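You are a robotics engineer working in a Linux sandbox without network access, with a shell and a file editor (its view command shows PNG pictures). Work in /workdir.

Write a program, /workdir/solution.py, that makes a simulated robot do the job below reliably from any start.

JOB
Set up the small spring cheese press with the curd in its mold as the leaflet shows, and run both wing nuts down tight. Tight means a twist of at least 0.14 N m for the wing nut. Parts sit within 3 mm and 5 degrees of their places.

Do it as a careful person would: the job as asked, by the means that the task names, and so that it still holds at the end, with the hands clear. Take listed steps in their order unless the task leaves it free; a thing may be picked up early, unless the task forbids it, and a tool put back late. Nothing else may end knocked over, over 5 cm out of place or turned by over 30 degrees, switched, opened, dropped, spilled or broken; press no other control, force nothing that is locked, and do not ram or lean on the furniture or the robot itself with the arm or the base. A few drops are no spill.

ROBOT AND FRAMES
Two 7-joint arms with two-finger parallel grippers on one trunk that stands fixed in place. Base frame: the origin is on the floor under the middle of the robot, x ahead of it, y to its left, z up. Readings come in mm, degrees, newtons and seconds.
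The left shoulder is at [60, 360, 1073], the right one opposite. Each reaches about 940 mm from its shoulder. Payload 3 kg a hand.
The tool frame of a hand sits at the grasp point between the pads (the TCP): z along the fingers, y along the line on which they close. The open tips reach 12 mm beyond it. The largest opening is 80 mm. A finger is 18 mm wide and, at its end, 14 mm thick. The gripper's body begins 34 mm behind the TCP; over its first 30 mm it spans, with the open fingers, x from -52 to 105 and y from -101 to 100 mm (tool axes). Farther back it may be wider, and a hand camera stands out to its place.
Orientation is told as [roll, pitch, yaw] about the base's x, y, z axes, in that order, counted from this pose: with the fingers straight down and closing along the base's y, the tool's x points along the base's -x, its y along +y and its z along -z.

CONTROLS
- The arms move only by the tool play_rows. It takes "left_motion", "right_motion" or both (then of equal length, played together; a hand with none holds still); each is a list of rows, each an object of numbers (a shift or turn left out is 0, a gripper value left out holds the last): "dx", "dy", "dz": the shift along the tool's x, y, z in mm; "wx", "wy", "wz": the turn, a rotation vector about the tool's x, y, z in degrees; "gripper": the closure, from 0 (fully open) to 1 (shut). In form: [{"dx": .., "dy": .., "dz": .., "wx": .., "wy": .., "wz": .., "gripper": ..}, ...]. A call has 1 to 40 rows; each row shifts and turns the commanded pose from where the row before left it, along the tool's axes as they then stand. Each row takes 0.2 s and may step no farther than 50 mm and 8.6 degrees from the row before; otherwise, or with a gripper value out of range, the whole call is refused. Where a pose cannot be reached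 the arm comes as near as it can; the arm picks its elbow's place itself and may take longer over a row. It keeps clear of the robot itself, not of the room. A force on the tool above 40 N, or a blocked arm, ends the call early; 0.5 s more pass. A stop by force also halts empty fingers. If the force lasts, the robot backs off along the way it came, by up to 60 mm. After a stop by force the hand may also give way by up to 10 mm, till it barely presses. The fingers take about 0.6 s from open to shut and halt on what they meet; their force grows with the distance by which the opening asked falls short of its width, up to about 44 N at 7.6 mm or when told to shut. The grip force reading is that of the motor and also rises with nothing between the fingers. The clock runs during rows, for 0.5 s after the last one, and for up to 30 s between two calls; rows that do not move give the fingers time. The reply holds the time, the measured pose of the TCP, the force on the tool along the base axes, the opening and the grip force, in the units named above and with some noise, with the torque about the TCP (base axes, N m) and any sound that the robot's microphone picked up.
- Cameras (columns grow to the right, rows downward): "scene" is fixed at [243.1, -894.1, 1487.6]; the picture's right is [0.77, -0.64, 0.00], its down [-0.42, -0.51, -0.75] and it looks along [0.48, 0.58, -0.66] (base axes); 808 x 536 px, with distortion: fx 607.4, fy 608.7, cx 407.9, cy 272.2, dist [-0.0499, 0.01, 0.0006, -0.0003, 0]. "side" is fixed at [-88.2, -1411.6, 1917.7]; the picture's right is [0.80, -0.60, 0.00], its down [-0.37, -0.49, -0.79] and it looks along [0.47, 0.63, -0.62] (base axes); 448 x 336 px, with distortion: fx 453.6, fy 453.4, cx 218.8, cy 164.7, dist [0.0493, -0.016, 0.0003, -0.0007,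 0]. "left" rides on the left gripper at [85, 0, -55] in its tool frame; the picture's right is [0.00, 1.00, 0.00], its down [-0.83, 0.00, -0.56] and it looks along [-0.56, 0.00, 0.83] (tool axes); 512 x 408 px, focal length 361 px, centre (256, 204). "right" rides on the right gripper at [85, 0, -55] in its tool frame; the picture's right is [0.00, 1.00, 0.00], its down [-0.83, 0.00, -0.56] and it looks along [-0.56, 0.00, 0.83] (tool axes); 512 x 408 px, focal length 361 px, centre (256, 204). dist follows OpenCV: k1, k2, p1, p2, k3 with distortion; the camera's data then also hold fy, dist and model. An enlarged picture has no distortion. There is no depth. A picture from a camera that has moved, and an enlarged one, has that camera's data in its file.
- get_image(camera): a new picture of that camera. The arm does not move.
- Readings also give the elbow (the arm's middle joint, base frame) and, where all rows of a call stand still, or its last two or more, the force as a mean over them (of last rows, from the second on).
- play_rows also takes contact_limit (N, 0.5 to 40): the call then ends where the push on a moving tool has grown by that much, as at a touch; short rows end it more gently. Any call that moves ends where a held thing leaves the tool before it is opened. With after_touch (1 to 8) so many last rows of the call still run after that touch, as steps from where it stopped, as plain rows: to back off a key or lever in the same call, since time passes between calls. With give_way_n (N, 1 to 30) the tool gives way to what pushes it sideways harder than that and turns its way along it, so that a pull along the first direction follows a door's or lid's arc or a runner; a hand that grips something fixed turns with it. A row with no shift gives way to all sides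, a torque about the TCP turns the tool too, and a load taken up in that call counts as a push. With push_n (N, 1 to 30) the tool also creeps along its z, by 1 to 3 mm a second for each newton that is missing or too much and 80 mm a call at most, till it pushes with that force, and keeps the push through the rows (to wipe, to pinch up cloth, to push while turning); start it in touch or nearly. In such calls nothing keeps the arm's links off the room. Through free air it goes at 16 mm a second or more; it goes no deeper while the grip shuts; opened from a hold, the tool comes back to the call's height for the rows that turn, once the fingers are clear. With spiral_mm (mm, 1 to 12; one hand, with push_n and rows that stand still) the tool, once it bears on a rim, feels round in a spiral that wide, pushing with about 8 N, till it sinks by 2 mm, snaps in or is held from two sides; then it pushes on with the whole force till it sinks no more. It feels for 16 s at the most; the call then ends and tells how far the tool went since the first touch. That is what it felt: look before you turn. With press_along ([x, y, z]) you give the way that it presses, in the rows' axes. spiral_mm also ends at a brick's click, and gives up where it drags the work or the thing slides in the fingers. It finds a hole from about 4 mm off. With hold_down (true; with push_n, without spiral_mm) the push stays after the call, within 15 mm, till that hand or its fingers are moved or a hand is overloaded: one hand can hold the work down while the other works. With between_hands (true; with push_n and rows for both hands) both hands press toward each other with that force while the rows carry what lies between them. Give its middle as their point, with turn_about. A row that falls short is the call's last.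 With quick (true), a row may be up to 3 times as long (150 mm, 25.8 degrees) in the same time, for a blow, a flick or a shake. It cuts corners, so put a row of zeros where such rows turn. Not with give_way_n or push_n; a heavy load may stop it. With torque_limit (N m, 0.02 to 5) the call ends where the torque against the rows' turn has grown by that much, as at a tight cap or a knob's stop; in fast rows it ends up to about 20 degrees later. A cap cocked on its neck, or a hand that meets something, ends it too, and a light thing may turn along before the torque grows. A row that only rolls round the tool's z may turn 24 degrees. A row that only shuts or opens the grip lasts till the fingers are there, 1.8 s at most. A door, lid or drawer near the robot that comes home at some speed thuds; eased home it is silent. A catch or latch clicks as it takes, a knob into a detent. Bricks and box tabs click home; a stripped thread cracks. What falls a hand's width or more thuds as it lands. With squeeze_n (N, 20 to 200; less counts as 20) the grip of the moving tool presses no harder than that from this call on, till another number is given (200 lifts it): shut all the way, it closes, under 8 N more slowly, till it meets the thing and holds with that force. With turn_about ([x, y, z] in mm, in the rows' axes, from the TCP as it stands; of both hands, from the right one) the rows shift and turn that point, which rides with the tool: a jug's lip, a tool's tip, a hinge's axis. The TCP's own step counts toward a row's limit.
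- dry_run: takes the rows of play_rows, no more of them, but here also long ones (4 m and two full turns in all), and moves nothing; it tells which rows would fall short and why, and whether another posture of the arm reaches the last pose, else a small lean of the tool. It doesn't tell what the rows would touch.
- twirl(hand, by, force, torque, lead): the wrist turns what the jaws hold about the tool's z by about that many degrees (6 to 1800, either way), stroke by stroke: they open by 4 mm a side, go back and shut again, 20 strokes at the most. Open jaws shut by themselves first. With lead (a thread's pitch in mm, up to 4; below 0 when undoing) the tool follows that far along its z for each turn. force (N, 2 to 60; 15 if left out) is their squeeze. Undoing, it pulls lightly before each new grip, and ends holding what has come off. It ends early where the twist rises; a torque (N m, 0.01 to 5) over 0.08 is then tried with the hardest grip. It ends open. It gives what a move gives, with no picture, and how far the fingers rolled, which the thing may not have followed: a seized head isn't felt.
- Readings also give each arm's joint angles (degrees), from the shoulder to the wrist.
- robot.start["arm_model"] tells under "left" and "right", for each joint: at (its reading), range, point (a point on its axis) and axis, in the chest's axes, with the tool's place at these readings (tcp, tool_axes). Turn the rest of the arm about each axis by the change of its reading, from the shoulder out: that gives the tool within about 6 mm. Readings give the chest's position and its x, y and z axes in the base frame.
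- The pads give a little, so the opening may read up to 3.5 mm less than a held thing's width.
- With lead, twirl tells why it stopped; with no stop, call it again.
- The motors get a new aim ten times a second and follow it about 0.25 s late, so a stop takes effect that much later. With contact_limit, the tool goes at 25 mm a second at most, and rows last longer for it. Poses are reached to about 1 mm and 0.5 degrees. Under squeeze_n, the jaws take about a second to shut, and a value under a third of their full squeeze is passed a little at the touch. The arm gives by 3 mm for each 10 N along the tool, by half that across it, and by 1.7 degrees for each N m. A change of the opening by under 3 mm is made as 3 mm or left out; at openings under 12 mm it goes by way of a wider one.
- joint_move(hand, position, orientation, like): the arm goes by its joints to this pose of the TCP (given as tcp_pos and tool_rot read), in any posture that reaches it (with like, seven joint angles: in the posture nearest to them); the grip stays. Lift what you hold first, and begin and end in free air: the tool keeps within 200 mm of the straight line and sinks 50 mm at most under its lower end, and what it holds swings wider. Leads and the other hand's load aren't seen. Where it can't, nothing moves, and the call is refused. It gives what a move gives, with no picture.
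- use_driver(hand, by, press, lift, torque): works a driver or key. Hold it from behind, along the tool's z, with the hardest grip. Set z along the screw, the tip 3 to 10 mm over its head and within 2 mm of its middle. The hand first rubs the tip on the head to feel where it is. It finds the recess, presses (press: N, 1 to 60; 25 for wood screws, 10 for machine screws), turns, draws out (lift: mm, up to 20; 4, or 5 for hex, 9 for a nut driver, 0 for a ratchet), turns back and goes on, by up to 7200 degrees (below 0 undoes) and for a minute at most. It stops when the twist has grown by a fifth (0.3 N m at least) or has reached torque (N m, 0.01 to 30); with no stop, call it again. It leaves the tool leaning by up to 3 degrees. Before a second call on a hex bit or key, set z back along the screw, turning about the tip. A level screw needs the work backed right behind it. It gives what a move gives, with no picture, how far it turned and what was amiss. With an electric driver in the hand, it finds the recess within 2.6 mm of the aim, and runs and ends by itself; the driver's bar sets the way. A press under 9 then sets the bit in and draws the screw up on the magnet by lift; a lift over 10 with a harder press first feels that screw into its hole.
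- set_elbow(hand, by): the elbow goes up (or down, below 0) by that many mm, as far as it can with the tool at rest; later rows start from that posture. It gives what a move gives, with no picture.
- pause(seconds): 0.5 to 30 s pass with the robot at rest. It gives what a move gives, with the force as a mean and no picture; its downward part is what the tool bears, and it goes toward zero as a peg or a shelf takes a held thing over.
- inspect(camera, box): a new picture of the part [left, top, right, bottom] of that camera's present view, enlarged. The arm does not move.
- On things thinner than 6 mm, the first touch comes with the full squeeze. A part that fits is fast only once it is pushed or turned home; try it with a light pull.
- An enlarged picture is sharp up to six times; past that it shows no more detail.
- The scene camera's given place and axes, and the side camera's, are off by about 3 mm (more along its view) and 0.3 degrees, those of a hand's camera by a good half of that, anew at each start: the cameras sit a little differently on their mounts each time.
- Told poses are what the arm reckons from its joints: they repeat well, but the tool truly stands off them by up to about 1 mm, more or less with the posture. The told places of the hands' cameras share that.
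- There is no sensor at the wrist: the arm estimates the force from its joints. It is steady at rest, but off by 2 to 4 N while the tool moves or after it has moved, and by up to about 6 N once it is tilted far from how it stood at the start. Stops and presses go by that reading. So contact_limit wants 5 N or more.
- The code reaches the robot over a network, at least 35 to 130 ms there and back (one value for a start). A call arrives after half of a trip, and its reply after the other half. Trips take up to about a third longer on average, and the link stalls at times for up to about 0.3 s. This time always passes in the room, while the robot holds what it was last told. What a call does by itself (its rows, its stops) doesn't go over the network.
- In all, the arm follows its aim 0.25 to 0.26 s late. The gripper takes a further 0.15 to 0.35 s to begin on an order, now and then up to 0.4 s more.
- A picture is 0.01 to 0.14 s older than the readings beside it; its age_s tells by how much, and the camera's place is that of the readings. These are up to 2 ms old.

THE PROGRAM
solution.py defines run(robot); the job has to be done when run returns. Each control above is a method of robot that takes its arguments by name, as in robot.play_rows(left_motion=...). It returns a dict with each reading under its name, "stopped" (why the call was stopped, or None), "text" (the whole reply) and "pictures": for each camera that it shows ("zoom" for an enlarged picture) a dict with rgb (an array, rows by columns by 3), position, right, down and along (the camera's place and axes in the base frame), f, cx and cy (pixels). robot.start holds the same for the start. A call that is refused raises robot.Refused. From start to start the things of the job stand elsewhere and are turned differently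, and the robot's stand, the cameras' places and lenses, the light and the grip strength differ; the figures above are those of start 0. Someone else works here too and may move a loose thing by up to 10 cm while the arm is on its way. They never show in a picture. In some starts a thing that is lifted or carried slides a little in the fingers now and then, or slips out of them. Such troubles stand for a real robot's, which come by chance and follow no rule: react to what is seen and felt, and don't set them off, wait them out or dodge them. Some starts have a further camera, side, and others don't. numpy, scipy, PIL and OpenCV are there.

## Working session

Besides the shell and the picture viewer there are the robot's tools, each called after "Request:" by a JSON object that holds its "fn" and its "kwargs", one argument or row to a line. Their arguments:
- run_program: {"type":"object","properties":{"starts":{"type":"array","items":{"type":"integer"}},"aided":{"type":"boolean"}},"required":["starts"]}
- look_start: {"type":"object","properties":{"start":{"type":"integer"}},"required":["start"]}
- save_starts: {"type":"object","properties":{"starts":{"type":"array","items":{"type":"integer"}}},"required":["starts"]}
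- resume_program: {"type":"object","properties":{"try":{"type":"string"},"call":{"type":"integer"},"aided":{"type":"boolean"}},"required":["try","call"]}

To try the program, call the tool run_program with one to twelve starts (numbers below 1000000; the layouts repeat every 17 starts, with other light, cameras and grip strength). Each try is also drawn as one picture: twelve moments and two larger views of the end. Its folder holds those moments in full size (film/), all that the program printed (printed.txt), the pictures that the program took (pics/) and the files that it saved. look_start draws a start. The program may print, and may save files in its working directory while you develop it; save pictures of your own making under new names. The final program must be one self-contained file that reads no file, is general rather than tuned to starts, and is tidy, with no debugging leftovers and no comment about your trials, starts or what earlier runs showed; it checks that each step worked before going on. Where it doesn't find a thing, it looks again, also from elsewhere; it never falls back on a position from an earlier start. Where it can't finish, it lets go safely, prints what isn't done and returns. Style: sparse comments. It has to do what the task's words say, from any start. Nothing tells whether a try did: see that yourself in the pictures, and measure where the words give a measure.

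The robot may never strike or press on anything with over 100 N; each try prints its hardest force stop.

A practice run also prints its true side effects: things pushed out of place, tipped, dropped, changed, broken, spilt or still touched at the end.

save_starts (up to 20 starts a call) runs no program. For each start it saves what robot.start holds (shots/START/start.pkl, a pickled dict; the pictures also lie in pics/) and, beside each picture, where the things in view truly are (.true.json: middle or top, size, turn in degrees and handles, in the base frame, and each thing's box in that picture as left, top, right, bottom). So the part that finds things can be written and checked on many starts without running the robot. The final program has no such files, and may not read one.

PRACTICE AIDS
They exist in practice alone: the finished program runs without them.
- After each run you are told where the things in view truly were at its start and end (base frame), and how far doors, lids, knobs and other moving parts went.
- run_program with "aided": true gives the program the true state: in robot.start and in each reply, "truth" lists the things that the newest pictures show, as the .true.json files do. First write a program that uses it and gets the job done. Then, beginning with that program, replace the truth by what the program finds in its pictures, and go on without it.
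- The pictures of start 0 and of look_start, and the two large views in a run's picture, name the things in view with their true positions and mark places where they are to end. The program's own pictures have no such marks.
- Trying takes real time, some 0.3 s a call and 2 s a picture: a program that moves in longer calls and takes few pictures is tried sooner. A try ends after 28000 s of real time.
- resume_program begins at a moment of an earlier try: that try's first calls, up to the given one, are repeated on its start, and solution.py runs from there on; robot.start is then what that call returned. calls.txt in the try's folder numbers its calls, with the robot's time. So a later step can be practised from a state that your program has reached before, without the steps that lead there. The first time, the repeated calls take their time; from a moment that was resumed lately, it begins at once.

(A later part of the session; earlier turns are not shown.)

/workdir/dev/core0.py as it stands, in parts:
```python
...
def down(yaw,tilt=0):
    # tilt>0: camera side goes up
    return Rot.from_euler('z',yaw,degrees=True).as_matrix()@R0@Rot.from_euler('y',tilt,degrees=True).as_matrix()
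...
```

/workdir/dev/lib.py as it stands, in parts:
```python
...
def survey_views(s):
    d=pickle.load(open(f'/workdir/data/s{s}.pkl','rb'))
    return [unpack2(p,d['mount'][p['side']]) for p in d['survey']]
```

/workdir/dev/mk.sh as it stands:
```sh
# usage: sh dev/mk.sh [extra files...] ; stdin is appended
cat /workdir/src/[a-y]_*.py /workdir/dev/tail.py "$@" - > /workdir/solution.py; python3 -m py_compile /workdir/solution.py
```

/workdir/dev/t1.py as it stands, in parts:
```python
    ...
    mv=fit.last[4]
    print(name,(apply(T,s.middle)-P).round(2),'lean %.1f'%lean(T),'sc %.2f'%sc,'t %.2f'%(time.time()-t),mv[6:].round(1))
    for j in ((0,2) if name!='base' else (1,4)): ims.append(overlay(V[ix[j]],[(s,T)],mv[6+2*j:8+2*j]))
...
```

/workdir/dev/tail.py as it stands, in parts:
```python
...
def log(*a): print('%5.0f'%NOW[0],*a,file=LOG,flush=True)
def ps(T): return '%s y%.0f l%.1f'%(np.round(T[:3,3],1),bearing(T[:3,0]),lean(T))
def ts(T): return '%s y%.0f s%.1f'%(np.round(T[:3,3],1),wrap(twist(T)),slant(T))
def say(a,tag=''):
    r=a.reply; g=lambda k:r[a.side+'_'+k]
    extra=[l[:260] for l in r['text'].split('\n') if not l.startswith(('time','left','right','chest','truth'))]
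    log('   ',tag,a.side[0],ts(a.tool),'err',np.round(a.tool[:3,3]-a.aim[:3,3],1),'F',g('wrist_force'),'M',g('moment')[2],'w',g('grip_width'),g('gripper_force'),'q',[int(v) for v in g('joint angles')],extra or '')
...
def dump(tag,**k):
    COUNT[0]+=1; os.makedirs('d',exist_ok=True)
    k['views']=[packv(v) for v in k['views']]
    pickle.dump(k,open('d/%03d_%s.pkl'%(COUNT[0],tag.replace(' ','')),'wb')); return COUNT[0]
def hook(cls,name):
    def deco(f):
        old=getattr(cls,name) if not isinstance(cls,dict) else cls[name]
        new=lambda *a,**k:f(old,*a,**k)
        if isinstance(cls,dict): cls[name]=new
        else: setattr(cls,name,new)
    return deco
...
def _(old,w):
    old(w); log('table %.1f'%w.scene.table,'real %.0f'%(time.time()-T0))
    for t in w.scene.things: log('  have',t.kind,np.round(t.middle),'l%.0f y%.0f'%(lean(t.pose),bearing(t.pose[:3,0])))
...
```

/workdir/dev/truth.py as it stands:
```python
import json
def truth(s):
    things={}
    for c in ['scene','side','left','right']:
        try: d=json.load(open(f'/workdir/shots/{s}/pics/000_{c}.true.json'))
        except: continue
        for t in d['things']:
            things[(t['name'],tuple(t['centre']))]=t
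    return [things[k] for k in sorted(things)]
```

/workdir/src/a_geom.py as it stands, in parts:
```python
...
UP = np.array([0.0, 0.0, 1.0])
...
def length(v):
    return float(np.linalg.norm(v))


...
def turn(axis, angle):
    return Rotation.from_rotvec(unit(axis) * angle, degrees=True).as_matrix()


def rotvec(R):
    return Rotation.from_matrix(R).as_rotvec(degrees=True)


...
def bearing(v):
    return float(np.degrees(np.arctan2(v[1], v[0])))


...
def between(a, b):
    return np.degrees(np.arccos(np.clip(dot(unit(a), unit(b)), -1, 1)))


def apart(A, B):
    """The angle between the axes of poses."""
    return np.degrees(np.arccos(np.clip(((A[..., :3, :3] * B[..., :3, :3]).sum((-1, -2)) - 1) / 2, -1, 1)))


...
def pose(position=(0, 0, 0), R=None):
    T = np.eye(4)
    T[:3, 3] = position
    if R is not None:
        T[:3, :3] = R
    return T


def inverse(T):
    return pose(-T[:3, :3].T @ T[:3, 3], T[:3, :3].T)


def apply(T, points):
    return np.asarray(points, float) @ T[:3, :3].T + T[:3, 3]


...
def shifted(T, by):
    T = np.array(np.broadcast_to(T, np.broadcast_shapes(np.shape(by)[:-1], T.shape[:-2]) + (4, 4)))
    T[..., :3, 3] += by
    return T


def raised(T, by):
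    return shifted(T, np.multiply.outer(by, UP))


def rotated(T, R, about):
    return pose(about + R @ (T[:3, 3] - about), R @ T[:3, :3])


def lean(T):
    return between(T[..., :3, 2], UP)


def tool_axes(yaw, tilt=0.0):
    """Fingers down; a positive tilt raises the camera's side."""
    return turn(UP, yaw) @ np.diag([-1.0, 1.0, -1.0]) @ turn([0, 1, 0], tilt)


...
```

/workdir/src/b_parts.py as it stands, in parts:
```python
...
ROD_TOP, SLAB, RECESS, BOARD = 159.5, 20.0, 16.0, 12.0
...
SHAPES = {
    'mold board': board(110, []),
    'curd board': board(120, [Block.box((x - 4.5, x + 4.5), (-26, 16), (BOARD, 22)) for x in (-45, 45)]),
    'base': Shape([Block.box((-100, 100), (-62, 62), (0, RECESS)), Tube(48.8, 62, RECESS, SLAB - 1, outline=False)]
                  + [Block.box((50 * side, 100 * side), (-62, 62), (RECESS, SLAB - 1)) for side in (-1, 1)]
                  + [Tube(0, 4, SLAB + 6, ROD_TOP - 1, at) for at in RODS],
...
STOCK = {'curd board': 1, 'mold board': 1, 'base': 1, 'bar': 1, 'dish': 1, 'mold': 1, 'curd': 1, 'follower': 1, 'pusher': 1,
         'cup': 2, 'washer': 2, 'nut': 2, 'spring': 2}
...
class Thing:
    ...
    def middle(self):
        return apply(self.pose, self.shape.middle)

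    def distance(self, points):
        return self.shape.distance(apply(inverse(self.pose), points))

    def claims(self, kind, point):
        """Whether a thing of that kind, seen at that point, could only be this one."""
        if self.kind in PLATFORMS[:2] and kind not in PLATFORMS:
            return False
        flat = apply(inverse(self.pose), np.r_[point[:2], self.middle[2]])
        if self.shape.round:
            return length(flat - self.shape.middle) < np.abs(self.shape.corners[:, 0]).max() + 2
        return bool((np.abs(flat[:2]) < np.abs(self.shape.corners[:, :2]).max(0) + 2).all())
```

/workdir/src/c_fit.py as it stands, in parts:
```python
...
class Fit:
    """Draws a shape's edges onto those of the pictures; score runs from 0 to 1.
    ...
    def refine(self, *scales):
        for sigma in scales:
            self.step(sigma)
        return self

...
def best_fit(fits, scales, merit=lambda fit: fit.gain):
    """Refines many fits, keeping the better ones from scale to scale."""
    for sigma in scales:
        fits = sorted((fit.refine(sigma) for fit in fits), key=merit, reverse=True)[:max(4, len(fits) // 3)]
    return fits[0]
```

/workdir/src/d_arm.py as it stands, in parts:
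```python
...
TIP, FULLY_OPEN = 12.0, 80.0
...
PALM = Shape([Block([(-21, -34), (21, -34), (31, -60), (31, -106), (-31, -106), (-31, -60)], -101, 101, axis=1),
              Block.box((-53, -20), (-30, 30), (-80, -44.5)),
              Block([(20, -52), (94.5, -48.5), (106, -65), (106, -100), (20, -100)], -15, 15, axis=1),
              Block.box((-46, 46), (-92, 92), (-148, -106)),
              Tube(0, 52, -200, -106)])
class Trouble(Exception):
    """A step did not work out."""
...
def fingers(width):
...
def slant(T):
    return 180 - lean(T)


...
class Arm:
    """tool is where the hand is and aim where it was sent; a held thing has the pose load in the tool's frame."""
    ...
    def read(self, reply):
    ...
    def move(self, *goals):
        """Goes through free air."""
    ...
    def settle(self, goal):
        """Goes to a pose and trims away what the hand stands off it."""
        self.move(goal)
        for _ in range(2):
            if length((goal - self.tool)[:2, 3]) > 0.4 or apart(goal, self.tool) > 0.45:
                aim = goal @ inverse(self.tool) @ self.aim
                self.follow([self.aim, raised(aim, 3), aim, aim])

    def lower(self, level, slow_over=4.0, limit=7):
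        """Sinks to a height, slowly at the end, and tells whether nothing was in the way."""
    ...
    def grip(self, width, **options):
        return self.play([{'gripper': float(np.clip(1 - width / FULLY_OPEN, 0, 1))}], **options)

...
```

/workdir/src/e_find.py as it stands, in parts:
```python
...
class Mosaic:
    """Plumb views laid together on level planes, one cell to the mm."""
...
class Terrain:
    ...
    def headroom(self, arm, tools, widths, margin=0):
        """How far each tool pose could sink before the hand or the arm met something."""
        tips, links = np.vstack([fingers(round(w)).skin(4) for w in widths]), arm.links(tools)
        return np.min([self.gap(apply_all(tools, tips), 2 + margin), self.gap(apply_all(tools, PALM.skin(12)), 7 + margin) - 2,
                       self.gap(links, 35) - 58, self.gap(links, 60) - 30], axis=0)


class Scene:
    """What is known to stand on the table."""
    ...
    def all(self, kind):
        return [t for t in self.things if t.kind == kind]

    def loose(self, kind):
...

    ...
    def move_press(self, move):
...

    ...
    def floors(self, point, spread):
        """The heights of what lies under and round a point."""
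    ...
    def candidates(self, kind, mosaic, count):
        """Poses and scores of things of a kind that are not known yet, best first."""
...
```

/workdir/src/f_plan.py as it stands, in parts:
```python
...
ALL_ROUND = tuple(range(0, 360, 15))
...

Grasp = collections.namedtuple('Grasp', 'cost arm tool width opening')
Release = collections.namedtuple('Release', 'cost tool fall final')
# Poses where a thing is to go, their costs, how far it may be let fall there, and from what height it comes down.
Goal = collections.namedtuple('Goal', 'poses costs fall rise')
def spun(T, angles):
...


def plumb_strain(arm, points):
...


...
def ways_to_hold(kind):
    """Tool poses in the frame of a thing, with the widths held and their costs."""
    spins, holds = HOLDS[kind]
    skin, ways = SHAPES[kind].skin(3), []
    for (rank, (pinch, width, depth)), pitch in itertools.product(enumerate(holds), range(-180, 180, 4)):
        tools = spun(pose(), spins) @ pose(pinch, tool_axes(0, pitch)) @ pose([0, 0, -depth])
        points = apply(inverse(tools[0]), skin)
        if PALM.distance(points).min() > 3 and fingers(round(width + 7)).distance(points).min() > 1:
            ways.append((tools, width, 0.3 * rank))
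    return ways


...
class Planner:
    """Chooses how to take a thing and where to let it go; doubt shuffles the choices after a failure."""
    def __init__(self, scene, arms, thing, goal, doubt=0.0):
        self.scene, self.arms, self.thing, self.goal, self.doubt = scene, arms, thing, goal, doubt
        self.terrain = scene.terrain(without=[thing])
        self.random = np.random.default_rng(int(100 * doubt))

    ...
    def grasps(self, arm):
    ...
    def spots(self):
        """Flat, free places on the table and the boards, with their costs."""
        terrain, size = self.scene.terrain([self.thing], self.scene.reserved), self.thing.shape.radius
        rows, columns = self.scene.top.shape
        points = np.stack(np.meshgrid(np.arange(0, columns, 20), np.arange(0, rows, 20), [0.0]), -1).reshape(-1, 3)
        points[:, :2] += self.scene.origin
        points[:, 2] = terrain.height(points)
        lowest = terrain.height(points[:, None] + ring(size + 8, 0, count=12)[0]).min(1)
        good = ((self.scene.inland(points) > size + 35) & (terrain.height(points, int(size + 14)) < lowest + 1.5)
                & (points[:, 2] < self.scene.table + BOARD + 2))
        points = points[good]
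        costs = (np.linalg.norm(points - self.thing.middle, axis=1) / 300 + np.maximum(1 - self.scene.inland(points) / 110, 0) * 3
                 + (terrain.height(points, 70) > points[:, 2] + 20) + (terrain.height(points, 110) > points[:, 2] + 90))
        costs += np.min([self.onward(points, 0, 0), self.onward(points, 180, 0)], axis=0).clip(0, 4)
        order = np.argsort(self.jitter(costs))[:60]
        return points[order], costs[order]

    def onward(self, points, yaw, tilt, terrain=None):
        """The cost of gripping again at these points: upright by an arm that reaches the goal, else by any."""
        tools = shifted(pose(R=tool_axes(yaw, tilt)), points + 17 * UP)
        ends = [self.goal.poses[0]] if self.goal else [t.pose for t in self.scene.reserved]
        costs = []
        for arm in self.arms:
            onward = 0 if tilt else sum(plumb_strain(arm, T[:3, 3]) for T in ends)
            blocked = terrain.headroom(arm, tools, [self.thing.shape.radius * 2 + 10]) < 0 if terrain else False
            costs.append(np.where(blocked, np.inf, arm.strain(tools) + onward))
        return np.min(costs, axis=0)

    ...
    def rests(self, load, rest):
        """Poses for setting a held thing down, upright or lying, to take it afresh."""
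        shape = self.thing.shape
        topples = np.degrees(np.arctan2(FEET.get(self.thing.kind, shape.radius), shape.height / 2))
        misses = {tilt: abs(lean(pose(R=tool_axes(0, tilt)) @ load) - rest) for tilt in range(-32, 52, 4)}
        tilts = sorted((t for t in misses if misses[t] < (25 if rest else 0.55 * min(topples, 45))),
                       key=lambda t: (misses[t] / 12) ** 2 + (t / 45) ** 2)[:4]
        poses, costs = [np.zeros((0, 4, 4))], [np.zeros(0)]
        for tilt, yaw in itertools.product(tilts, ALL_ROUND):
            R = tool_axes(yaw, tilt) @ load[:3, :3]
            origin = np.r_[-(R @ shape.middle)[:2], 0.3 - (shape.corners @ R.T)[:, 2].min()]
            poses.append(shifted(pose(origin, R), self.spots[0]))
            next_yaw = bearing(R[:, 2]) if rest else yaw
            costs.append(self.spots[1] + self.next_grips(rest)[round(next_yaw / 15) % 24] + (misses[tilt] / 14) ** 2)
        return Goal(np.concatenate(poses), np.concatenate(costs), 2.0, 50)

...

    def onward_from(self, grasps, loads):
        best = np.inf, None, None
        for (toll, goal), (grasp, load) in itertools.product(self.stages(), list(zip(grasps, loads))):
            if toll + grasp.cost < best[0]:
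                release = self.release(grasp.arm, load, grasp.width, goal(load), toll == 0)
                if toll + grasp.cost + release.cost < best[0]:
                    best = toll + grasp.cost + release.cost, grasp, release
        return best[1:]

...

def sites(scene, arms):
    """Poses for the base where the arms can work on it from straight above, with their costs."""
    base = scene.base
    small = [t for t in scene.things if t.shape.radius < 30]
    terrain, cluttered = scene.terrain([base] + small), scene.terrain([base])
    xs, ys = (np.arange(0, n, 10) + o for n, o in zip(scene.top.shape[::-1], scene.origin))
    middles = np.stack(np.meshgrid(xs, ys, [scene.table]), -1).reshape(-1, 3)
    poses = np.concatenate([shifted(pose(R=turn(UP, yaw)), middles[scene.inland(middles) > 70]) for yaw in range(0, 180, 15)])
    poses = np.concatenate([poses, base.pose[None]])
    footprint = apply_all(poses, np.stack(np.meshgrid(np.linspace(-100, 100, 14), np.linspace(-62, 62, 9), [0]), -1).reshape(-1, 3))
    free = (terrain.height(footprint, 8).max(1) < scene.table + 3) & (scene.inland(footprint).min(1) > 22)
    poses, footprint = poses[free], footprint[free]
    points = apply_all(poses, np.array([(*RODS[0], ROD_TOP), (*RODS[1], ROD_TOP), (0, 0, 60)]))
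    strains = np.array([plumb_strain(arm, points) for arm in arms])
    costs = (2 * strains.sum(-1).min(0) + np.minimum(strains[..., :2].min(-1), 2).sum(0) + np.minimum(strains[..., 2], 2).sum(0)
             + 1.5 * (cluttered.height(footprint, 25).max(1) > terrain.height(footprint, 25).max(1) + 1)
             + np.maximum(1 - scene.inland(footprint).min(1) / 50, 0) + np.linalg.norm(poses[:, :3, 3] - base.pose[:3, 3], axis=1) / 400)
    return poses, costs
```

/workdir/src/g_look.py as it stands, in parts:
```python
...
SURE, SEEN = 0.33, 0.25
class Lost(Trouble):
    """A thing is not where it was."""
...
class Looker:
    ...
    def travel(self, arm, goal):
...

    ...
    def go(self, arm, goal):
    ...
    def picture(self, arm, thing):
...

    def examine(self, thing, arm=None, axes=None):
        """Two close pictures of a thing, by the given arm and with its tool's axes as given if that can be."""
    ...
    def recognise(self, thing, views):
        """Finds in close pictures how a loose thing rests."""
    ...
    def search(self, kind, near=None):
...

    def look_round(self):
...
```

```bash
cd /workdir; python3 - <<'E'
def sub(path,a,b):
    s=open(path).read(); assert s.count(a)==1,(path,a,s.count(a)); open(path,'w').write(s.replace(a,b))
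sub('src/b_parts.py','''        flat = apply(inverse(self.pose), np.r_[point[:2], self.middle[2]])
        if self.shape.round:
            return length(flat - self.shape.middle) < np.abs(self.shape.corners[:, 0]).max() + 2
        return bool((np.abs(flat[:2]) < np.abs(self.shape.corners[:, :2]).max(0) + 2).all())
''','''        outline = cv2.convexHull(np.float32(apply(self.pose, self.shape.corners)[:, :2]))
        return cv2.pointPolygonTest(outline, (float(point[0]), float(point[1])), True) > -2
''')
E
cat > src/h_work.py <<'EOF'


# ---------------------------------------------------------------- handling the parts

# What leads each part into place; the heights over the table of its foot there and where it is first led; how far it may fall.
Seat = collections.namedtuple('Seat', 'guide foot mouth fall')
SEATS = {'dish': Seat('base', RECESS, SLAB, 1.5), 'mold': Seat('dish', 18, 27, 2), 'curd': Seat('mold', 18, 78, 38),
         'follower': Seat('mold', 60, 78, 6), 'pusher': Seat('follower', 72, 92, 6), 'bar': Seat('rod', 102, ROD_TOP, 8),
         'cup': Seat('rod', 116, ROD_TOP, 25), 'spring': Seat('rod', 118, ROD_TOP, 6), 'washer': Seat('rod', 146, ROD_TOP, 5),
         'nut': Seat('rod', ROD_TOP - 2, ROD_TOP, 1)}
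SOFT_SQUEEZE = 1.6
TRIES = 9


class Handler(Looker):
    """Picks things up and puts them down."""

    def carrier(self):
        return next((arm for arm in self.arms if arm.held), None)

    def feel(self, arm):
        """Finds how the held thing sits between the pads."""
        thing = arm.held
        near = apply(arm.load, thing.shape.middle) if thing.shape.radius < 45 else np.array([0, 0, 10.0])
        view = arm.view(apply(arm.tool, near), min(1.15 * thing.shape.radius + 8, 70), past_load=False)
        axes, T = arm.tool[:3, :3], arm.tool @ arm.load
        starts = [shifted(rotated(T, turn(axes[:, 1], pitch), arm.tool[:3, 3]), axes @ (x, 0, z))
                  for pitch, x, z in itertools.product((0, -15, 15), (0, -4, 4), (0, -4, 4, 9))]
        fits = [Fit(thing.shape, start, [view], (2, 0.4, 2, 3, 6, 3), axes=axes) for start in starts]
        stayed = fits[0].refine(1.0, 0.6, 0.4, 0.25)
        slid = best_fit(fits[1:], (2.0, 1.2, 0.7, 0.4, 0.25))
        fit = slid if slid.gain > 1.15 * stayed.gain + 0.2 else stayed
        self.fit = fit, stayed, slid, view
        if fit.score < SEEN:
            raise Trouble(f'the {thing.kind} does not show in the hand')
        arm.load = inverse(arm.tool) @ fit.pose

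    def take(self, thing, goal, doubt):
        grasp = None
        for _ in range(3):
            before, grasp = grasp, Planner(self.scene, self.arms, thing, goal(), doubt).grasp()
            if before and grasp and grasp.arm is before.arm and apart(grasp.tool, before.tool) < 20:
                break
            views = self.examine(thing, grasp.arm, grasp.tool[:3, :3]) if grasp else self.examine(thing)
            self.recognise(thing, views)
        if not grasp:
            raise Trouble(f'no hand can take the {thing.kind} where it lies')
        arm, seen = grasp.arm, thing.pose
        clear = np.clip(apply(seen, thing.shape.corners)[:, 2].max() - grasp.tool[2, 3] + 20, 12, 45)
        self.travel(arm, raised(grasp.tool, clear + 25))
        if thing.kind != 'base':
            self.confirm(thing, views + [self.picture(arm, thing)])
        tool = shifted(grasp.tool, thing.middle - apply(seen, thing.shape.middle))
        arm.grip(grasp.opening)
        arm.settle(raised(tool, clear))
        if not arm.lower(tool[2, 3]) and arm.tool[2, 3] > tool[2, 3] + 2.5:
            raise Trouble(f'the fingers met something on the way to the {thing.kind}')
        arm.grip(grasp.width - SOFT_SQUEEZE if thing.kind == 'curd' else 0)
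        if not -4.5 < arm.width - grasp.width < 2.5:
            arm.grip(grasp.opening)
            raise Trouble(f'the jaws did not close on the {thing.kind} as they should')
        arm.held, arm.load = thing, inverse(arm.tool) @ thing.pose
        arm.load[1, 3] -= (inverse(arm.tool) @ tool)[1, 3]
        arm.move(raised(arm.aim, 8 if thing.kind == 'base' else 25))
        if thing.kind != 'base':
            self.feel(arm)

    def confirm(self, thing, views):
        """Refines a pose with a last picture that must still show the thing there."""
        fit = Fit(thing.shape, thing.pose, views, (3, 3, 3, 4, 4, 4)).refine(0.7, 0.4, 0.25)
        if Fit(thing.shape, fit.pose, views[-1:], (1, 1, 0.5, 1, 1, 1)).refine(0.4, 0.25).score < 0.5 * fit.score:
            raise Lost(thing)
        thing.pose = fit.pose

    def line_up(self, arm, goal, doubt):
        """Holds a thing just over the place where it is to be let go."""
        for _ in range(3):
            release = Planner(self.scene, self.arms, arm.held, goal, doubt).let_go(arm)
            if not release:
                raise Trouble(f'there is no way to put the {arm.held.kind} down')
            place, rise = release.tool @ arm.load, goal.rise if release.final else 20
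            self.travel(arm, raised(release.tool, rise))
            if arm.held.kind != 'base':
                self.feel(arm)
            tool = place @ inverse(arm.load)
            if apart(tool, release.tool) < 4 and length((tool - release.tool)[:3, 3]) < 3:
                arm.settle(raised(tool, rise - 8))
                return release._replace(tool=tool)
        raise Trouble(f'the {arm.held.kind} keeps sliding in the fingers')

    def let_go(self, arm, rest=None):
        thing = arm.held
        thing.pose = arm.tool @ arm.load if rest is None else rest
        arm.held = None
        arm.grip(min(arm.width + 9, FULLY_OPEN))
        arm.move(raised(arm.aim, np.clip(apply(thing.pose, thing.shape.corners)[:, 2].max() - arm.tool[2, 3] + 30, 25, 70)))
        arm.grip(FULLY_OPEN)
        return thing

    def find_rod(self, arm, index, axes):
        rod = self.scene.rod(index)
        return self.find_guide(arm, rod, axes)

    def find_guide(self, arm, guide, axes):
        """Looks at the part that leads the next one, and moves what is known of the press to match."""
        views = self.examine(guide, arm, axes)
        starts = [shifted(guide.pose, (x, y, 0)) for x, y in itertools.product((0, -5, 5), repeat=2)]
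        fit = best_fit([Fit(guide.shape, T, views, (4, 4, 1.5, 0.5, 0.5, 2)) for T in starts], (2.0, 1.2, 0.7, 0.4, 0.25))
        self.fit = fit, views
        if fit.score < SEEN:
            raise Lost(self.scene.base)
        return (fit.pose - guide.pose)[:3, 3]

    def find_seat(self, arm, kind, rod, axes):
        scene, guide = self.scene, SEATS[kind].guide
        if kind == 'bar':
            tips = np.array([scene.rod(i).pose[:3, 3] for i in (0, 1)])
            found = tips + [self.find_guide(arm, scene.rod(i), axes) for i in (0, 1)]
            if abs(length(found[1] - found[0]) - length(tips[1] - tips[0])) > 2:
                raise Lost(scene.base)
            turned = turn(UP, bearing(found[1] - found[0]) - bearing(tips[1] - tips[0]))
            scene.move_press(shifted(rotated(pose(), turned, tips.mean(0)), (found - tips).mean(0)))
        else:
            scene.move_press(pose(self.find_guide(arm, scene.rod(rod) if guide == 'rod' else scene.all(guide)[0], axes)))

    def seat(self, kind, rod):
        """The pose in which a part belongs on the press as it stands now."""
        base, seat = self.scene.base.pose, SEATS[kind]
        if seat.guide != 'rod':
            over = self.scene.all(seat.guide)[0].pose[:2, 3]
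        else:
            over = (base if rod is None else self.scene.rod(rod).pose)[:2, 3]
        return pose(np.r_[over, base[2, 3] + seat.foot], turn(UP, bearing(base[:3, 0])))

    def seat_goal(self, kind, rod):
        seat = SEATS[kind]
        poses = spun(self.seat(kind, rod), (0, 180) if kind == 'bar' else ALL_ROUND)
        return Goal(poses, np.zeros(len(poses)), seat.fall, seat.mouth - seat.foot + 12)

    def is_seated(self, thing, rod):
        place = self.seat(thing.kind, rod)
        return length((thing.pose - place)[:2, 3]) < 2.8 and abs(thing.pose[2, 3] - place[2, 3]) < 2.5 and lean(thing.pose) < 4.5

    def insert(self, arm, release, rod):
        kind = arm.held.kind
        seat, bottom = SEATS[kind], release.tool[2, 3] + release.fall
        for level in sorted({max(release.tool[2, 3] + seat.mouth - seat.foot - 4, bottom), bottom}, reverse=True):
            if not arm.lower(level, 8 if level > bottom else 4) and arm.tool[2, 3] > bottom + 2.5:
                raise Trouble(f'the {kind} does not go in')
        thing = self.let_go(arm, release.tool @ arm.load)
        self.recognise(thing, self.examine(thing, arm, arm.aim[:3, :3]))
        if not self.is_seated(thing, rod):
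            raise Trouble(f'the {kind} does not sit right')
        thing.placed = True

    def set_down(self, arm, release):
        arm.lower(release.tool[2, 3] + release.fall)
        thing = self.let_go(arm)
        self.recognise(thing, self.examine(thing, arm, arm.aim[:3, :3]))

    def recover(self, trouble):
        print(f'trying again: {trouble}')
        for arm in self.arms:
            arm.aim = arm.tool
            if arm.held:
                try:
                    if arm.held.kind != 'base' or arm.width < 4:
                        self.feel(arm)
                except Trouble:
                    lost = arm.held
                    lost.pose = arm.tool @ arm.load
                    lost.pose[2, 3] = self.scene.floors(lost.middle, 0)[0]
                    arm.held, trouble = None, Lost(lost)
            if self.headroom(arm, arm.aim, 5) < 15:
                arm.move(raised(arm.aim, 20 - self.headroom(arm, arm.aim, 0).clip(-70, 0)))
            if not arm.held:
                arm.grip(FULLY_OPEN)
        if isinstance(trouble, Lost):
            self.find_again(trouble.thing)

    def find_again(self, thing):
        was = thing.pose
        self.scene.things.remove(thing)
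        self.search(thing.kind, thing.middle)
        if thing.kind == 'base':
            found = self.scene.base.pose
            found = min(spun(found, (0, 180)), key=lambda T: apart(T, was))
            self.scene.base.pose = was
            self.scene.move_press(found @ inverse(was))

    def persist(self, step):
        """Repeats a step, told how many tries have failed, until it reports that it is done."""
        failures = 0
        while True:
            try:
                if step(0.6 * failures):
                    return
            except Trouble as trouble:
                failures += 1
                if failures >= TRIES:
                    raise
                self.recover(trouble)
            failures += 0.25
EOF
cat > src/i_job.py <<'EOF'


# ---------------------------------------------------------------- the job

class Assembler(Handler):
    def install(self, kind, rod=None):
        def step(doubt):
            if not self.carrier():
                if len(self.scene.all(kind)) < STOCK[kind] and not self.scene.loose(kind):
                    self.search(kind)
                side = 0 if rod is None else np.sign(self.scene.rod(rod).pose[1, 3] - self.scene.rod(1 - rod).pose[1, 3])
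                thing = max(self.scene.loose(kind), key=lambda t: side * t.pose[1, 3])
                self.take(thing, lambda: self.seat_goal(kind, rod), doubt)
            arm = self.carrier()
            release = Planner(self.scene, self.arms, arm.held, self.seat_goal(kind, rod), doubt).let_go(arm)
            if release and release.final:
                self.find_seat(arm, kind, rod, release.tool[:3, :3])
            release = self.line_up(arm, self.seat_goal(kind, rod), doubt)
            if not release.final:
                return self.set_down(arm, release)
            (self.start_nut if kind == 'nut' else self.insert)(arm, release, rod)
            return True
        self.persist(step)

    def bring_base(self):
        """Draws the base to where the arms reach all of it, clearing that place first."""
        scene = self.scene

        def step(doubt):
            arm = self.carrier()
            if not arm:
                poses, costs = sites(scene, self.arms)
                site = Thing('base', poses[costs.argmin()])
                if length((site.pose - scene.base.pose)[:2, 3]) < 25 and costs[-1] < costs.min() + 0.7 and apart(poses[-1], scene.base.pose) < 0.1:
                    scene.reserved = []
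                    return True
                scene.reserved = [site]
                in_the_way = [t for t in scene.things if t.shape.radius < 30 and site.distance(apply(t.pose, t.shape.corners)).min() < 22]
                self.take(*((in_the_way[0], lambda: None) if in_the_way else (scene.base, goal)), doubt)
                arm = self.carrier()
            self.set_down(arm, self.line_up(arm, goal() if arm.held.kind == 'base' else None, doubt))

        def goal():
            return Goal(spun(scene.reserved[0].pose, (0, 180)), np.zeros(2), 1.0, 16)
        self.persist(step)
EOF
cat >> dev/tail.py <<'EOF'
@hook(Handler,'feel')
def _(old,w,arm):
    before=arm.load
    try: return old(w,arm)
    finally:
        fit,stayed,slid,view=w.fit; new=inverse(arm.tool)@fit.pose; mid=fit.shape.middle
        n=dump('feel_'+arm.held.kind,kind=arm.held.kind,before=arm.tool@before,pose=fit.pose,tool=arm.tool,score=fit.score,views=[view])
        log('  feel #%d'%n,arm.held.kind,'%.2f (gain %.1f / %.1f)'%(fit.score,stayed.gain,slid.gain),'shift',apply(new,mid)-apply(before,mid),'turn',rotvec(new[:3,:3]@before[:3,:3].T).round(1),'w',arm.width)
@hook(Handler,'find_guide')
def _(old,w,arm,guide,axes):
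    w.fit=None
    try: return old(w,arm,guide,axes)
    finally:
        if w.fit:
            fit,views=w.fit; n=dump('guide_'+guide.kind,kind=guide.kind,before=guide.pose,pose=fit.pose,score=fit.score,views=views)
            log('  guide #%d'%n,guide.kind,'%.2f'%fit.score,ps(fit.pose),'moved',(fit.pose-guide.pose)[:3,3])
@hook(Handler,'confirm')
def _(old,w,thing,views):
    b=thing.middle; old(w,thing,views); dump('conf_'+thing.kind,kind=thing.kind,before=thing.pose,pose=thing.pose,score=0,views=views); log('  confirm moved',thing.middle-b)
@hook(Planner,'onward_from')
def _(old,p,grasps,loads):
    t=time.time(); g,r=old(p,grasps,loads)
    log('  plan',p.thing.kind,'n%d'%len(grasps),'none' if not g else '%s grasp %.1f %s open %.0f -> %s %.1f %s fall %.1f lean %.0f'%(g.arm.side,g.cost,ts(g.tool),g.opening,'final' if r.final else 'stage',r.cost,ts(r.tool),r.fall,lean(r.tool@loads[[x is g for x in grasps].index(True)])),'%.1fs'%(time.time()-t))
    return g,r
@hook(Arm,'grip')
def _(old,a,width,**k):
    r=old(a,width,**k)
    if width<79: say(a,'grip %.1f'%width)
    return r
@hook(Arm,'lower')
def _(old,a,level,*b,**k):
    r=old(a,level,*b,**k); log('    lowered',r,'%.1f over the level'%(a.tool[2,3]-level),'F',a.force); return r
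@hook(Handler,'recover')
def _(old,w,trouble):
    log('TROUBLE',trouble); return old(w,trouble)
@hook(Handler,'is_seated')
def _(old,w,thing,rod):
    ok=old(w,thing,rod); log('  seated',ok,thing.kind,(thing.pose-w.seat(thing.kind,rod))[:3,3],'lean %.1f'%lean(thing.pose)); return ok
def checkpoint(w,name):
    w.arms[0].read(w.robot.pause(seconds=0.5))
    sc=dict(w.scene.__dict__,things=[{k:v for k,v in t.__dict__.items() if k!='shape'} for t in w.scene.things])
    arms=[{k:v for k,v in a.__dict__.items() if k not in('robot','held')}|{'held':w.scene.things.index(a.held) if a.held else None} for a in w.arms]
    pickle.dump((sc,arms),open('cp_%s.pkl'%name,'wb')); log('CHECKPOINT',name,'time',NOW[0],'real %.0f'%(time.time()-T0))
def restore(robot,path):
    sc,arms=pickle.load(open(path,'rb'))
    w=Assembler.__new__(Assembler); w.robot=robot; w.scene=Scene.__new__(Scene); w.scene.__dict__=sc
    things=[]
    for d in sc['things']:
        t=Thing(d['kind'],d['pose']); t.__dict__.update(d); things.append(t)
    w.scene.things=things; w.arms=[]
    for d in arms:
        a=Arm.__new__(Arm); a.__dict__=d; a.robot=robot; a.held=None if d['held'] is None else things[d['held']]; w.arms.append(a)
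    return w
EOF
sh dev/mk.sh <<'EOF'
def run(robot):
    w=Assembler(robot)
    try:
        w.look_round(); checkpoint(w,'look')
        w.bring_base(); checkpoint(w,'base')
        for k in ('dish','mold','curd','follower','pusher','bar'):
            log('==',k); w.install(k); checkpoint(w,k)
        for k in ('cup','spring','washer'):
            for r in (0,1):
                log('==',k,r); w.install(k,r); checkpoint(w,k+str(r))
    except Exception: log(traceback.format_exc())
    print('real %.0f'%(time.time()-T0))
EOF
cat > dev/sim0.py <<'E'
# offline stand-ins for planning tests
import sys; sys.path.insert(0,'/workdir/dev')
from lib import *
class Fake:
    def __init__(s,start): s.start=pickle.load(open(f'/workdir/shots/{start}/start.pkl','rb'))
    def get_image(s,camera): return s.start
def offline(s):
    w=Assembler(Fake(s)); m=Mosaic(survey_views(s)); w.scene=Scene(m); w.scene.table=745.
    for k,n in STOCK.items():
        for T,score in w.scene.candidates(k,m,n+2)[:n]: w.scene.things.append(Thing(k,T))
    return w
E
cat > /tmp/v.py <<'E'
import sys,time; sys.path.insert(0,'/workdir/dev')
from sim0 import *
np.set_printoptions(precision=1,suppress=True)
w=offline(0); sc=w.scene
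t=time.time(); poses,costs=sites(sc,w.arms); i=costs.argmin(); print(len(poses),poses[i][:3,3],bearing(poses[i][:3,0]),costs[i],time.time()-t)
t=time.time(); g=Planner(sc,w.arms,sc.base,Goal(spun(poses[i],(0,180)),np.zeros(2),1.0,16)).grasp(); print(g,time.time()-t)
sc.base.pose=poses[i]
for k in ('dish','mold','curd','follower','pusher','bar','cup','spring','washer','nut'):
  for rod,th in enumerate(sorted(sc.all(k),key=lambda t:t.pose[1,3]*np.sign(sc.rod(1).pose[1,3]-sc.rod(0).pose[1,3]))):
    rod=rod if STOCK[k]==2 else None
    t=time.time(); p=Planner(sc,w.arms,th,w.seat_goal(k,rod)); gs=sorted((g for a in w.arms for g in p.grasps(a)),key=lambda g:g.cost)
    g,r=p.onward_from(gs,[inverse(g.tool)@th.pose for g in gs])
    print(k,len(gs),'lean %.0f'%lean(th.pose),g and (g.arm.side,'%.1f'%g.cost,g.tool[:3,3],'s%.0f'%slant(g.tool),r.final,'%.1f'%r.cost,r.tool[:3,3],'s%.0f'%slant(r.tool),'fall %.1f'%r.fall),'%.1fs'%(time.time()-t))
    th.pose=w.seat(k,rod); th.placed=True
E
python3 /tmp/v.py
```

```text
1654 [ 669.1 -140.2  745. ] 0.0 1.8052082944551668 0.2819230556488037
Grasp(cost=np.float64(0.032226808127786125), arm=<lib.Arm object at 0x7fd861846490>, tool=array([[  -1. ,    0.1,   -0. ,  802. ],
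       [   0.1,    1. ,    0. , -279.7],
       [   0. ,    0. ,   -1. ,  899. ],
       [   0. ,    0. ,    0. ,    1. ]]), width=8, opening=22) 0.6150715351104736
dish 72 lean 2 ('left', '1.0', array([813.9, 150.5, 783.1]), 's4', True, '0.0', array([657.4, -94.7, 785. ]), 's4', 'fall 0.0') 0.7s
mold 65 lean 0 ('left', '0.1', array([746.1,  55.4, 808.5]), 's8', True, '0.0', array([ 668.8, -140. ,  814. ]), 's8', 'fall 0.0') 0.6s
curd 49 lean 3 ('right', '0.1', array([ 838.4, -384.5,  797.7]), 's3', True, '0.9', array([ 669.1, -140.2,  803. ]), 's0', 'fall 32.8') 0.6s
follower 2 lean 1 ('right', '2.8', array([ 922. , -535. ,  778.6]), 's37', False, '1.5', array([ 717. , -651.4,  777.5]), 's32', 'fall 0.0') 0.8s
pusher 45 lean 0 ('right', '0.1', array([ 837.9, -550.2,  779.5]), 's12', True, '0.1', array([ 668.6, -140.5,  839.9]), 's12', 'fall 0.0') 0.5s
bar 52 lean 1 ('right', '0.5', array([ 754.8, -464.5,  782.4]), 's1', True, '0.0', array([ 669.1, -140.2,  860. ]), 's0', 'fall 0.0') 0.4s
cup 38 lean 2 ('left', '0.1', array([642. , 163.7, 769.5]), 's2', True, '0.0', array([ 594.1, -140.2,  874.9]), 's0', 'fall 0.0') 0.4s
cup 15 lean 1 ('right', '0.1', array([ 643.9, -376.1,  771.3]), 's1', True, '0.0', array([ 744.1, -140.2,  875. ]), 's0', 'fall 0.0') 0.2s
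spring 40 lean 85 ('right', '1.4', array([ 619.5, -551.6,  760.8]), 's29', True, '2.7', array([ 594.1, -136.1,  885.8]), 's56', 'fall 1.2') 0.5s
spring 92 lean 2 ('left', '0.6', array([717. , 173.7, 781.7]), 's22', True, '0.9', array([ 742.4, -139.2,  887.6]), 's24', 'fall 0.0') 0.7s
washer 25 lean 7 ('right', '0.2', array([ 686.9, -494.4,  777.2]), 's13', True, '0.7', array([ 596.9, -139.5,  900.2]), 's20', 'fall 0.0') 0.3s
washer 49 lean 4 ('right', '0.3', array([675.3,  73.8, 773.8]), 's8', True, '0.5', array([ 744.5, -140.6,  900.7]), 's4', 'fall 0.0') 0.4s
nut 30 lean 93 ('right', '1.2', array([ 656.6, -637.8,  759.2]), 's1', False, '0.1', array([ 659.8, -632.8,  758.6]), 's0', 'fall 0.0') 0.9s
nut 0 lean 81 None 0.3s
```

```bash
cd /workdir; python3 - <<'E'
def sub(path,a,b):
    s=open(path).read(); assert s.count(a)==1,(path,a,s.count(a)); open(path,'w').write(s.replace(a,b))
f='src/f_plan.py'
sub(f,'''
Grasp = coll''','''# Things that lie may also be taken by their ends: the middle between these, the width there and the depth on the pads.
ENDS = {'mold': (30, 60, 0), 'curd': (21, 42, 0), 'pusher': (15, 30, 0), 'cup': (5.5, 11, 4), 'spring': (14, 28, 5), 'nut': (7.2, 14.4, 5)}

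Grasp = coll''')
sub(f,'''    skin, ways = SHAPES[kind].skin(3), []
    for (rank, (pinch, width, depth)), pitch in itertools.product(enumerate(holds), range(-180, 180, 4)):
        tools = spun(pose(), spins) @ pose(pinch, tool_axes(0, pitch)) @ pose([0, 0, -depth])
        points = apply(inverse(tools[0]), skin)
        if PALM.distance(points).min() > 3 and fingers(round(width + 7)).distance(points).min() > 1:
            ways.append((tools, width, 0.3 * rank))
''','''    holds = [(spun(pose(), spins) @ pose(pinch), width, depth, 0.3 * rank) for rank, (pinch, width, depth) in enumerate(holds)]
    if kind in ENDS:
        middle, width, depth = ENDS[kind]
        holds.append((np.array([pose(middle * UP, turn([1, 0, 0], a)) for a in (-90, 90)]), width, depth, 1.5))
    skin, ways = SHAPES[kind].skin(3), []
    for (frames, width, depth, cost), pitch in itertools.product(holds, range(-180, 180, 4)):
        tools = frames @ pose(R=tool_axes(0, pitch)) @ pose([0, 0, -depth])
        points = apply(inverse(tools[0]), skin)
        if PALM.distance(points).min() > 3 and fingers(round(width + 14)).distance(points).min() > 1:
            ways.append((tools, width, cost))
''')
sub(f,'''        misses = {tilt: abs(lean(pose(R=tool_axes(0, tilt)) @ load) - rest) for tilt in range(-32, 52, 4)}
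''','''        turned = {tilt: pose(R=tool_axes(0, tilt)) @ load for tilt in range(-32, 52, 4)}
        misses = {tilt: np.hypot(lean(T) - rest, 0 if shape.round else 0.6 * (between(T[:3, 0], UP) - 90)) for tilt, T in turned.items()}
''')
sub(f,'''        self.random = np''','''        self.ends = [T[:3, 3] for T in (goal.poses[:1] if goal else [t.pose for t in scene.reserved])]
        self.random = np''')
sub(f,'''        ends = [self.goal.poses[0]] if self.goal else [t.pose for t in self.scene.reserved]
''','')
sub(f,"sum(plumb_strain(arm, T[:3, 3]) for T in ends)","sum(plumb_strain(arm, end) for end in self.ends)")
sub(f,'''        costs = (np.linalg.norm(points - self.thing.middle, axis=1) / 300 + np''','''        costs = (sum(np.linalg.norm(points - p, axis=1) for p in [self.thing.middle] + self.ends) / 400 + np''')
sub(f,'''def sites(scene''','''def in_the_way(scene, arms, site):
    """The small things that would lie under the base at a site, or too close to its rods to be taken."""
    terrain = scene.terrain([scene.base], [site])
    for thing in scene.things:
        gap = site.distance(apply(thing.pose, thing.shape.corners)).min()
        if thing.shape.radius < 30 and gap < 150:
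            planner = Planner(scene, arms, thing, None)
            planner.terrain = scene.terrain([scene.base, thing], [site])
            if gap < 22 or (thing.kind == 'nut' and lean(thing.pose) > 20) or min((g.cost for arm in arms for g in planner.grasps(arm)), default=9) > 3:
                yield thing


def sites(scene''')
sub(f,"    terrain = scene.terrain([scene.base], [site])\n","")
sub('src/i_job.py','''                in_the_way = [t for t in scene.things if t.shape.radius < 30 and site.distance(apply(t.pose, t.shape.corners)).min() < 22]
                self.take(*((in_the_way[0], lambda: None) if in_the_way else (scene.base, goal)), doubt)
''','''                thing = next(in_the_way(scene, self.arms, site), None)
                self.take(*((thing, lambda: None) if thing else (scene.base, goal)), doubt)
''')
E
python3 /tmp/v.py | tail -4
sh dev/mk.sh <<'EOF'
def run(robot):
    w=Assembler(robot)
    try:
        w.look_round(); checkpoint(w,'look')
        w.bring_base(); checkpoint(w,'base')
        for k in ('dish','mold','curd','follower','pusher','bar'):
            log('==',k); w.install(k); checkpoint(w,k)
        for k in ('cup','spring','washer'):
            for r in (0,1):
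                log('==',k,r); w.install(k,r); checkpoint(w,k+str(r))
    except Exception: log(traceback.format_exc())
    print('real %.0f'%(time.time()-T0))
EOF
```

```text
washer 25 lean 7 ('right', '0.2', array([ 686.9, -494.4,  777.2]), 's13', True, '0.7', array([ 596.9, -139.5,  900.2]), 's20', 'fall 0.0') 0.3s
washer 49 lean 4 ('right', '0.3', array([675.3,  73.8, 773.8]), 's8', True, '0.5', array([ 744.5, -140.6,  900.7]), 's4', 'fall 0.0') 0.4s
nut 65 lean 93 ('right', '1.2', array([ 656.6, -637.8,  759.2]), 's1', False, '1.4', array([ 659.1, -632.9,  758.6]), 's0', 'fall 0.0') 2.6s
nut 0 lean 81 None 0.3s
```

Request:
{"fn": "run_program", "kwargs": {
  "starts": [0]
}}

```text
start 0: the program ran to its end; ended at 237 s after 249 calls; force stops 0; side effects: none; picture: runs/014_start0/film.png
truly, at the start (base frame, mm): spring press base middle [811.0, -206.0, 825.0], turned -97.0 degrees; whey dish middle [860.0, 161.0, 768.0], turned 178.0 degrees; cheese mold middle [747.0, 54.0, 787.0], turned 94.0 degrees; drained curd middle [839.0, -385.0, 778.0], turned -90.0 degrees; maple follower middle [926.0, -537.0, 761.0], turned 36.0 degrees; walnut pusher middle [839.0, -550.0, 772.0], turned -90.0 degrees; oak crossbar middle [755.0, -465.0, 774.0], turned -90.0 degrees; spring cup middle [643.0, 162.0, 762.0], turned -107.0 degrees; press spring middle [718.0, 171.0, 771.0], turned -9.0 degrees; wide washer middle [675.0, 74.0, 766.0], turned -91.0 degrees; spring cup middle [644.0, -376.0, 762.0], turned 163.0 degrees; press spring middle [627.0, -553.0, 759.0], turned -134.0 degrees; wide washer middle [685.0, -495.0, 766.0], turned -90.0 degrees; wing nut middle [701.0, -33.0, 755.0], turned -156.0 degrees; wing nut middle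 [654.0, -640.0, 753.0], turned 124.0 degrees; cheese mold board middle [751.0, 102.0, 758.0], turned -91.0 degrees
truly, at the end (base frame, mm): spring press base middle [811.0, -206.0, 825.0], turned -97.0 degrees; whey dish middle [860.0, 161.0, 768.0], turned 178.0 degrees; cheese mold middle [747.0, 54.0, 787.0], turned 94.0 degrees; drained curd middle [839.0, -385.0, 778.0], turned -90.0 degrees; maple follower middle [926.0, -537.0, 761.0], turned 36.0 degrees; walnut pusher middle [839.0, -550.0, 772.0], turned -90.0 degrees; oak crossbar middle [755.0, -465.0, 774.0], turned -90.0 degrees; press spring middle [718.0, 171.0, 771.0], turned -9.0 degrees; wide washer middle [675.0, 74.0, 766.0], turned -91.0 degrees; spring cup middle [644.0, -376.0, 762.0], turned 163.0 degrees; press spring middle [627.0, -553.0, 759.0], turned -134.0 degrees; wide washer middle [685.0, -495.0, 766.0], turned -90.0 degrees; wing nut middle [701.0, -33.0, 755.0], turned -156.0 degrees; wing nut middle [654.0, -640.0, 753.0], turned 124.0 degrees; cheese mold board middle [751.0, 102.0, 758.0], turned -91.0 degrees; spring press leaflet middle [1053.0, -202.0, 878.0], turned -98.0 degrees
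trying again: no hand can take the nut where it lies
trying again: no hand can take the nut where it lies
trying again: no hand can take the nut where it lies
trying again: no hand can take the nut where it lies
trying again: no hand can take the nut where it lies
trying again: no hand can take the nut where it lies
trying again: no hand can take the nut where it lies
real 272
```

```bash
cd /workdir; grep -v have runs/014_start0/log.txt | cut -c1-250 | head -120
```

```text
    2     elbow raised from [6, -27, -18, 143, -9, 63, -5] to [6, -27, -18, 143, -9, 63, -5]
   22 calibrated left [ 0.42 -1.18  1.15] 0.81 offset [-0.3  -0.02 -0.56]
   46 calibrated right [-0.1   0.51  1.02] 0.79 offset [-0.36 -0.52  0.41]
   70   recognise #1 nut 0.55 [ 645.1 -645.4  755.2] y124 l90.4 mid [ 653.6 -639.6  755.1] moved [-0.2 -0.2  1.2]
   77   recognise #2 nut 0.56 [705.3 -42.  754.2] y-156 l79.9 mid [700.5 -33.1 756. ] moved [ 0.8  0.3 -2.8]
   85   recognise #3 spring 0.38 [ 626.9 -552.8  745. ] y-0 l0.2 mid [ 626.9 -552.9  759. ] moved [-0.3 -1.3  1.9]
   94   recognise #4 spring 0.50 [716.8 171.4 755.3] y0 l0.3 mid [716.9 171.3 769.3] moved [-0.3 -0.4 -3.8]
   94 table 746.3 real 101
   96 CHECKPOINT look time 95.9 real 102
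   96   plan nut n0 none 0.0s
  108     elbow raised from [-1, 51, 36, 97, -61, 38, -110] to [16, 44, 14, 100, -37, 28, -122]
  111     elbow raised from [23, 51, 16, 85, -36, 36, -119] to [32, 50, 5, 86, -23, 32, -126]
  111   recognise #5 nut 0.56 [704.5 -43.  753.4] y-157 l80.1 mid [699.7 -34.  755.2] moved [-0.7 -0.9 -0.8]
  111   plan nut n0 none 0.0s
  116   recognise #6 nut 0.55 [704.7 -42.8 753.4] y-157 l80.0 mid [699.9 -33.9 755.2] moved [ 0.2  0.1 -0. ]
  116   plan nut n0 none 0.0s
  120   recognise #7 nut 0.56 [704.7 -42.7 753.5] y-157 l80.0 mid [699.9 -33.8 755.2] moved [0.  0.1 0.1]
  120 TROUBLE no hand can take the nut where it lies
  123   plan nut n0 none 0.0s
  127   recognise #8 nut 0.56 [704.8 -42.7 753.6] y-157 l80.0 mid [700.  -33.8 755.4] moved [0.1 0.  0.1]
  127   plan nut n0 none 0.0s
  132   recognise #9 nut 0.56 [704.6 -42.8 753.5] y-157 l80.0 mid [699.8 -33.8 755.3] moved [-0.2 -0.1 -0.1]
  132   plan nut n0 none 0.0s
  136   recognise #10 nut 0.57 [704.7 -42.8 753.5] y-157 l80.0 mid [699.9 -33.9 755.3] moved [ 0.  -0.1  0. ]
  136 TROUBLE no hand can take the nut where it lies
  139   plan nut n0 none 0.0s
  144   recognise #11 nut 0.57 [704.6 -42.9 753.2] y-157 l79.9 mid [699.9 -33.9 755. ] moved [-0.  -0.  -0.2]
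  144   plan nut n0 none 0.0s
  149   recognise #12 nut 0.56 [704.6 -42.9 753.1] y-157 l80.1 mid [699.8 -33.9 754.9] moved [-0.   0.  -0.2]
  149   plan nut n0 none 0.0s
  153   recognise #13 nut 0.56 [704.7 -42.7 753.3] y-157 l80.1 mid [700.  -33.7 755.1] moved [0.1 0.2 0.2]
  153 TROUBLE no hand can take the nut where it lies
  156   plan nut n0 none 0.0s
  160   recognise #14 nut 0.57 [704.8 -42.8 753.5] y-157 l80.0 mid [700.  -33.9 755.3] moved [ 0.  -0.1  0.2]
  160   plan nut n0 none 0.0s
  165   recognise #15 nut 0.56 [704.7 -42.8 753.4] y-157 l80.0 mid [700.  -33.8 755.2] moved [-0.   0.  -0.1]
  165   plan nut n0 none 0.0s
  170   recognise #16 nut 0.57 [704.7 -42.8 753.5] y-157 l80.0 mid [699.9 -33.9 755.3] moved [-0.  -0.1  0.1]
  170 TROUBLE no hand can take the nut where it lies
  173   plan nut n0 none 0.0s
  177   recognise #17 nut 0.56 [704.7 -42.7 753.5] y-157 l80.1 mid [699.9 -33.8 755.2] moved [-0.1  0.1 -0.1]
  177   plan nut n0 none 0.0s
  182   recognise #18 nut 0.56 [704.8 -42.9 753.3] y-157 l80.0 mid [700.  -33.9 755.1] moved [ 0.1 -0.1 -0.1]
  182   plan nut n0 none 0.0s
  187   recognise #19 nut 0.57 [704.7 -42.7 753.6] y-157 l80.0 mid [699.9 -33.8 755.4] moved [-0.1  0.1  0.3]
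  187 TROUBLE no hand can take the nut where it lies
  189   plan nut n0 none 0.0s
  194   recognise #20 nut 0.56 [704.7 -42.6 753.5] y-157 l80.1 mid [699.9 -33.6 755.3] moved [-0.   0.1 -0.1]
  194   plan nut n0 none 0.0s
  198   recognise #21 nut 0.57 [704.7 -42.6 753.6] y-157 l80.0 mid [699.9 -33.6 755.4] moved [ 0.  -0.   0.1]
  198   plan nut n0 none 0.0s
  203   recognise #22 nut 0.57 [704.8 -42.6 753.4] y-157 l80.1 mid [700.  -33.7 755.2] moved [ 0.1 -0.  -0.2]
  203 TROUBLE no hand can take the nut where it lies
  206   plan nut n0 none 0.0s
  210   recognise #23 nut 0.55 [704.8 -42.7 753.3] y-157 l80.1 mid [700.  -33.7 755.1] moved [-0.  -0.  -0.1]
  210   plan nut n0 none 0.0s
  215   recognise #24 nut 0.57 [704.9 -42.8 753.3] y-157 l80.0 mid [700.1 -33.9 755.1] moved [ 0.1 -0.1  0. ]
  215   plan nut n0 none 0.0s
  220   recognise #25 nut 0.56 [704.9 -42.8 753.5] y-157 l80.0 mid [700.  -33.9 755.3] moved [-0.1 -0.   0.2]
  220 TROUBLE no hand can take the nut where it lies
  224   plan nut n0 none 0.0s
  228   recognise #26 nut 0.57 [704.8 -42.7 753.5] y-157 l80.0 mid [700.  -33.7 755.3] moved [-0.   0.1 -0. ]
  228   plan nut n0 none 0.0s
  233   recognise #27 nut 0.56 [704.7 -42.7 753.3] y-157 l80.0 mid [700.  -33.8 755.1] moved [-0.  -0.  -0.1]
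  233   plan nut n0 none 0.0s
  237   recognise #28 nut 0.56 [704.8 -42.8 753.4] y-157 l80.0 mid [700.  -33.8 755.2] moved [ 0.  -0.1  0. ]
  237 Traceback (most recent call last):
  File "solution.py", line 1726, in run
    w.bring_base(); checkpoint(w,'base')
    ~~~~~~~~~~~~^^
  File "solution.py", line 1608, in bring_base
    self.persist(step)
    ~~~~~~~~~~~~^^^^^^
  File "solution.py", line 1556, in persist
    if step(0.6 * failures):
       ~~~~^^^^^^^^^^^^^^^^
  File "solution.py", line 1602, in step
    self.take(*((thing, lambda: None) if thing else (scene.base, goal)), doubt)
    ~~~~~~~~~^^^^^^^^^^^^^^^^^^^^^^^^^^^^^^^^^^^^^^^^^^^^^^^^^^^^^^^^^^^^^^^^^^
  File "solution.py", line 1407, in take
    raise Trouble(f'no hand can take the {thing.kind} where it lies')
<run_path>.Trouble: no hand can take the nut where it lies
```

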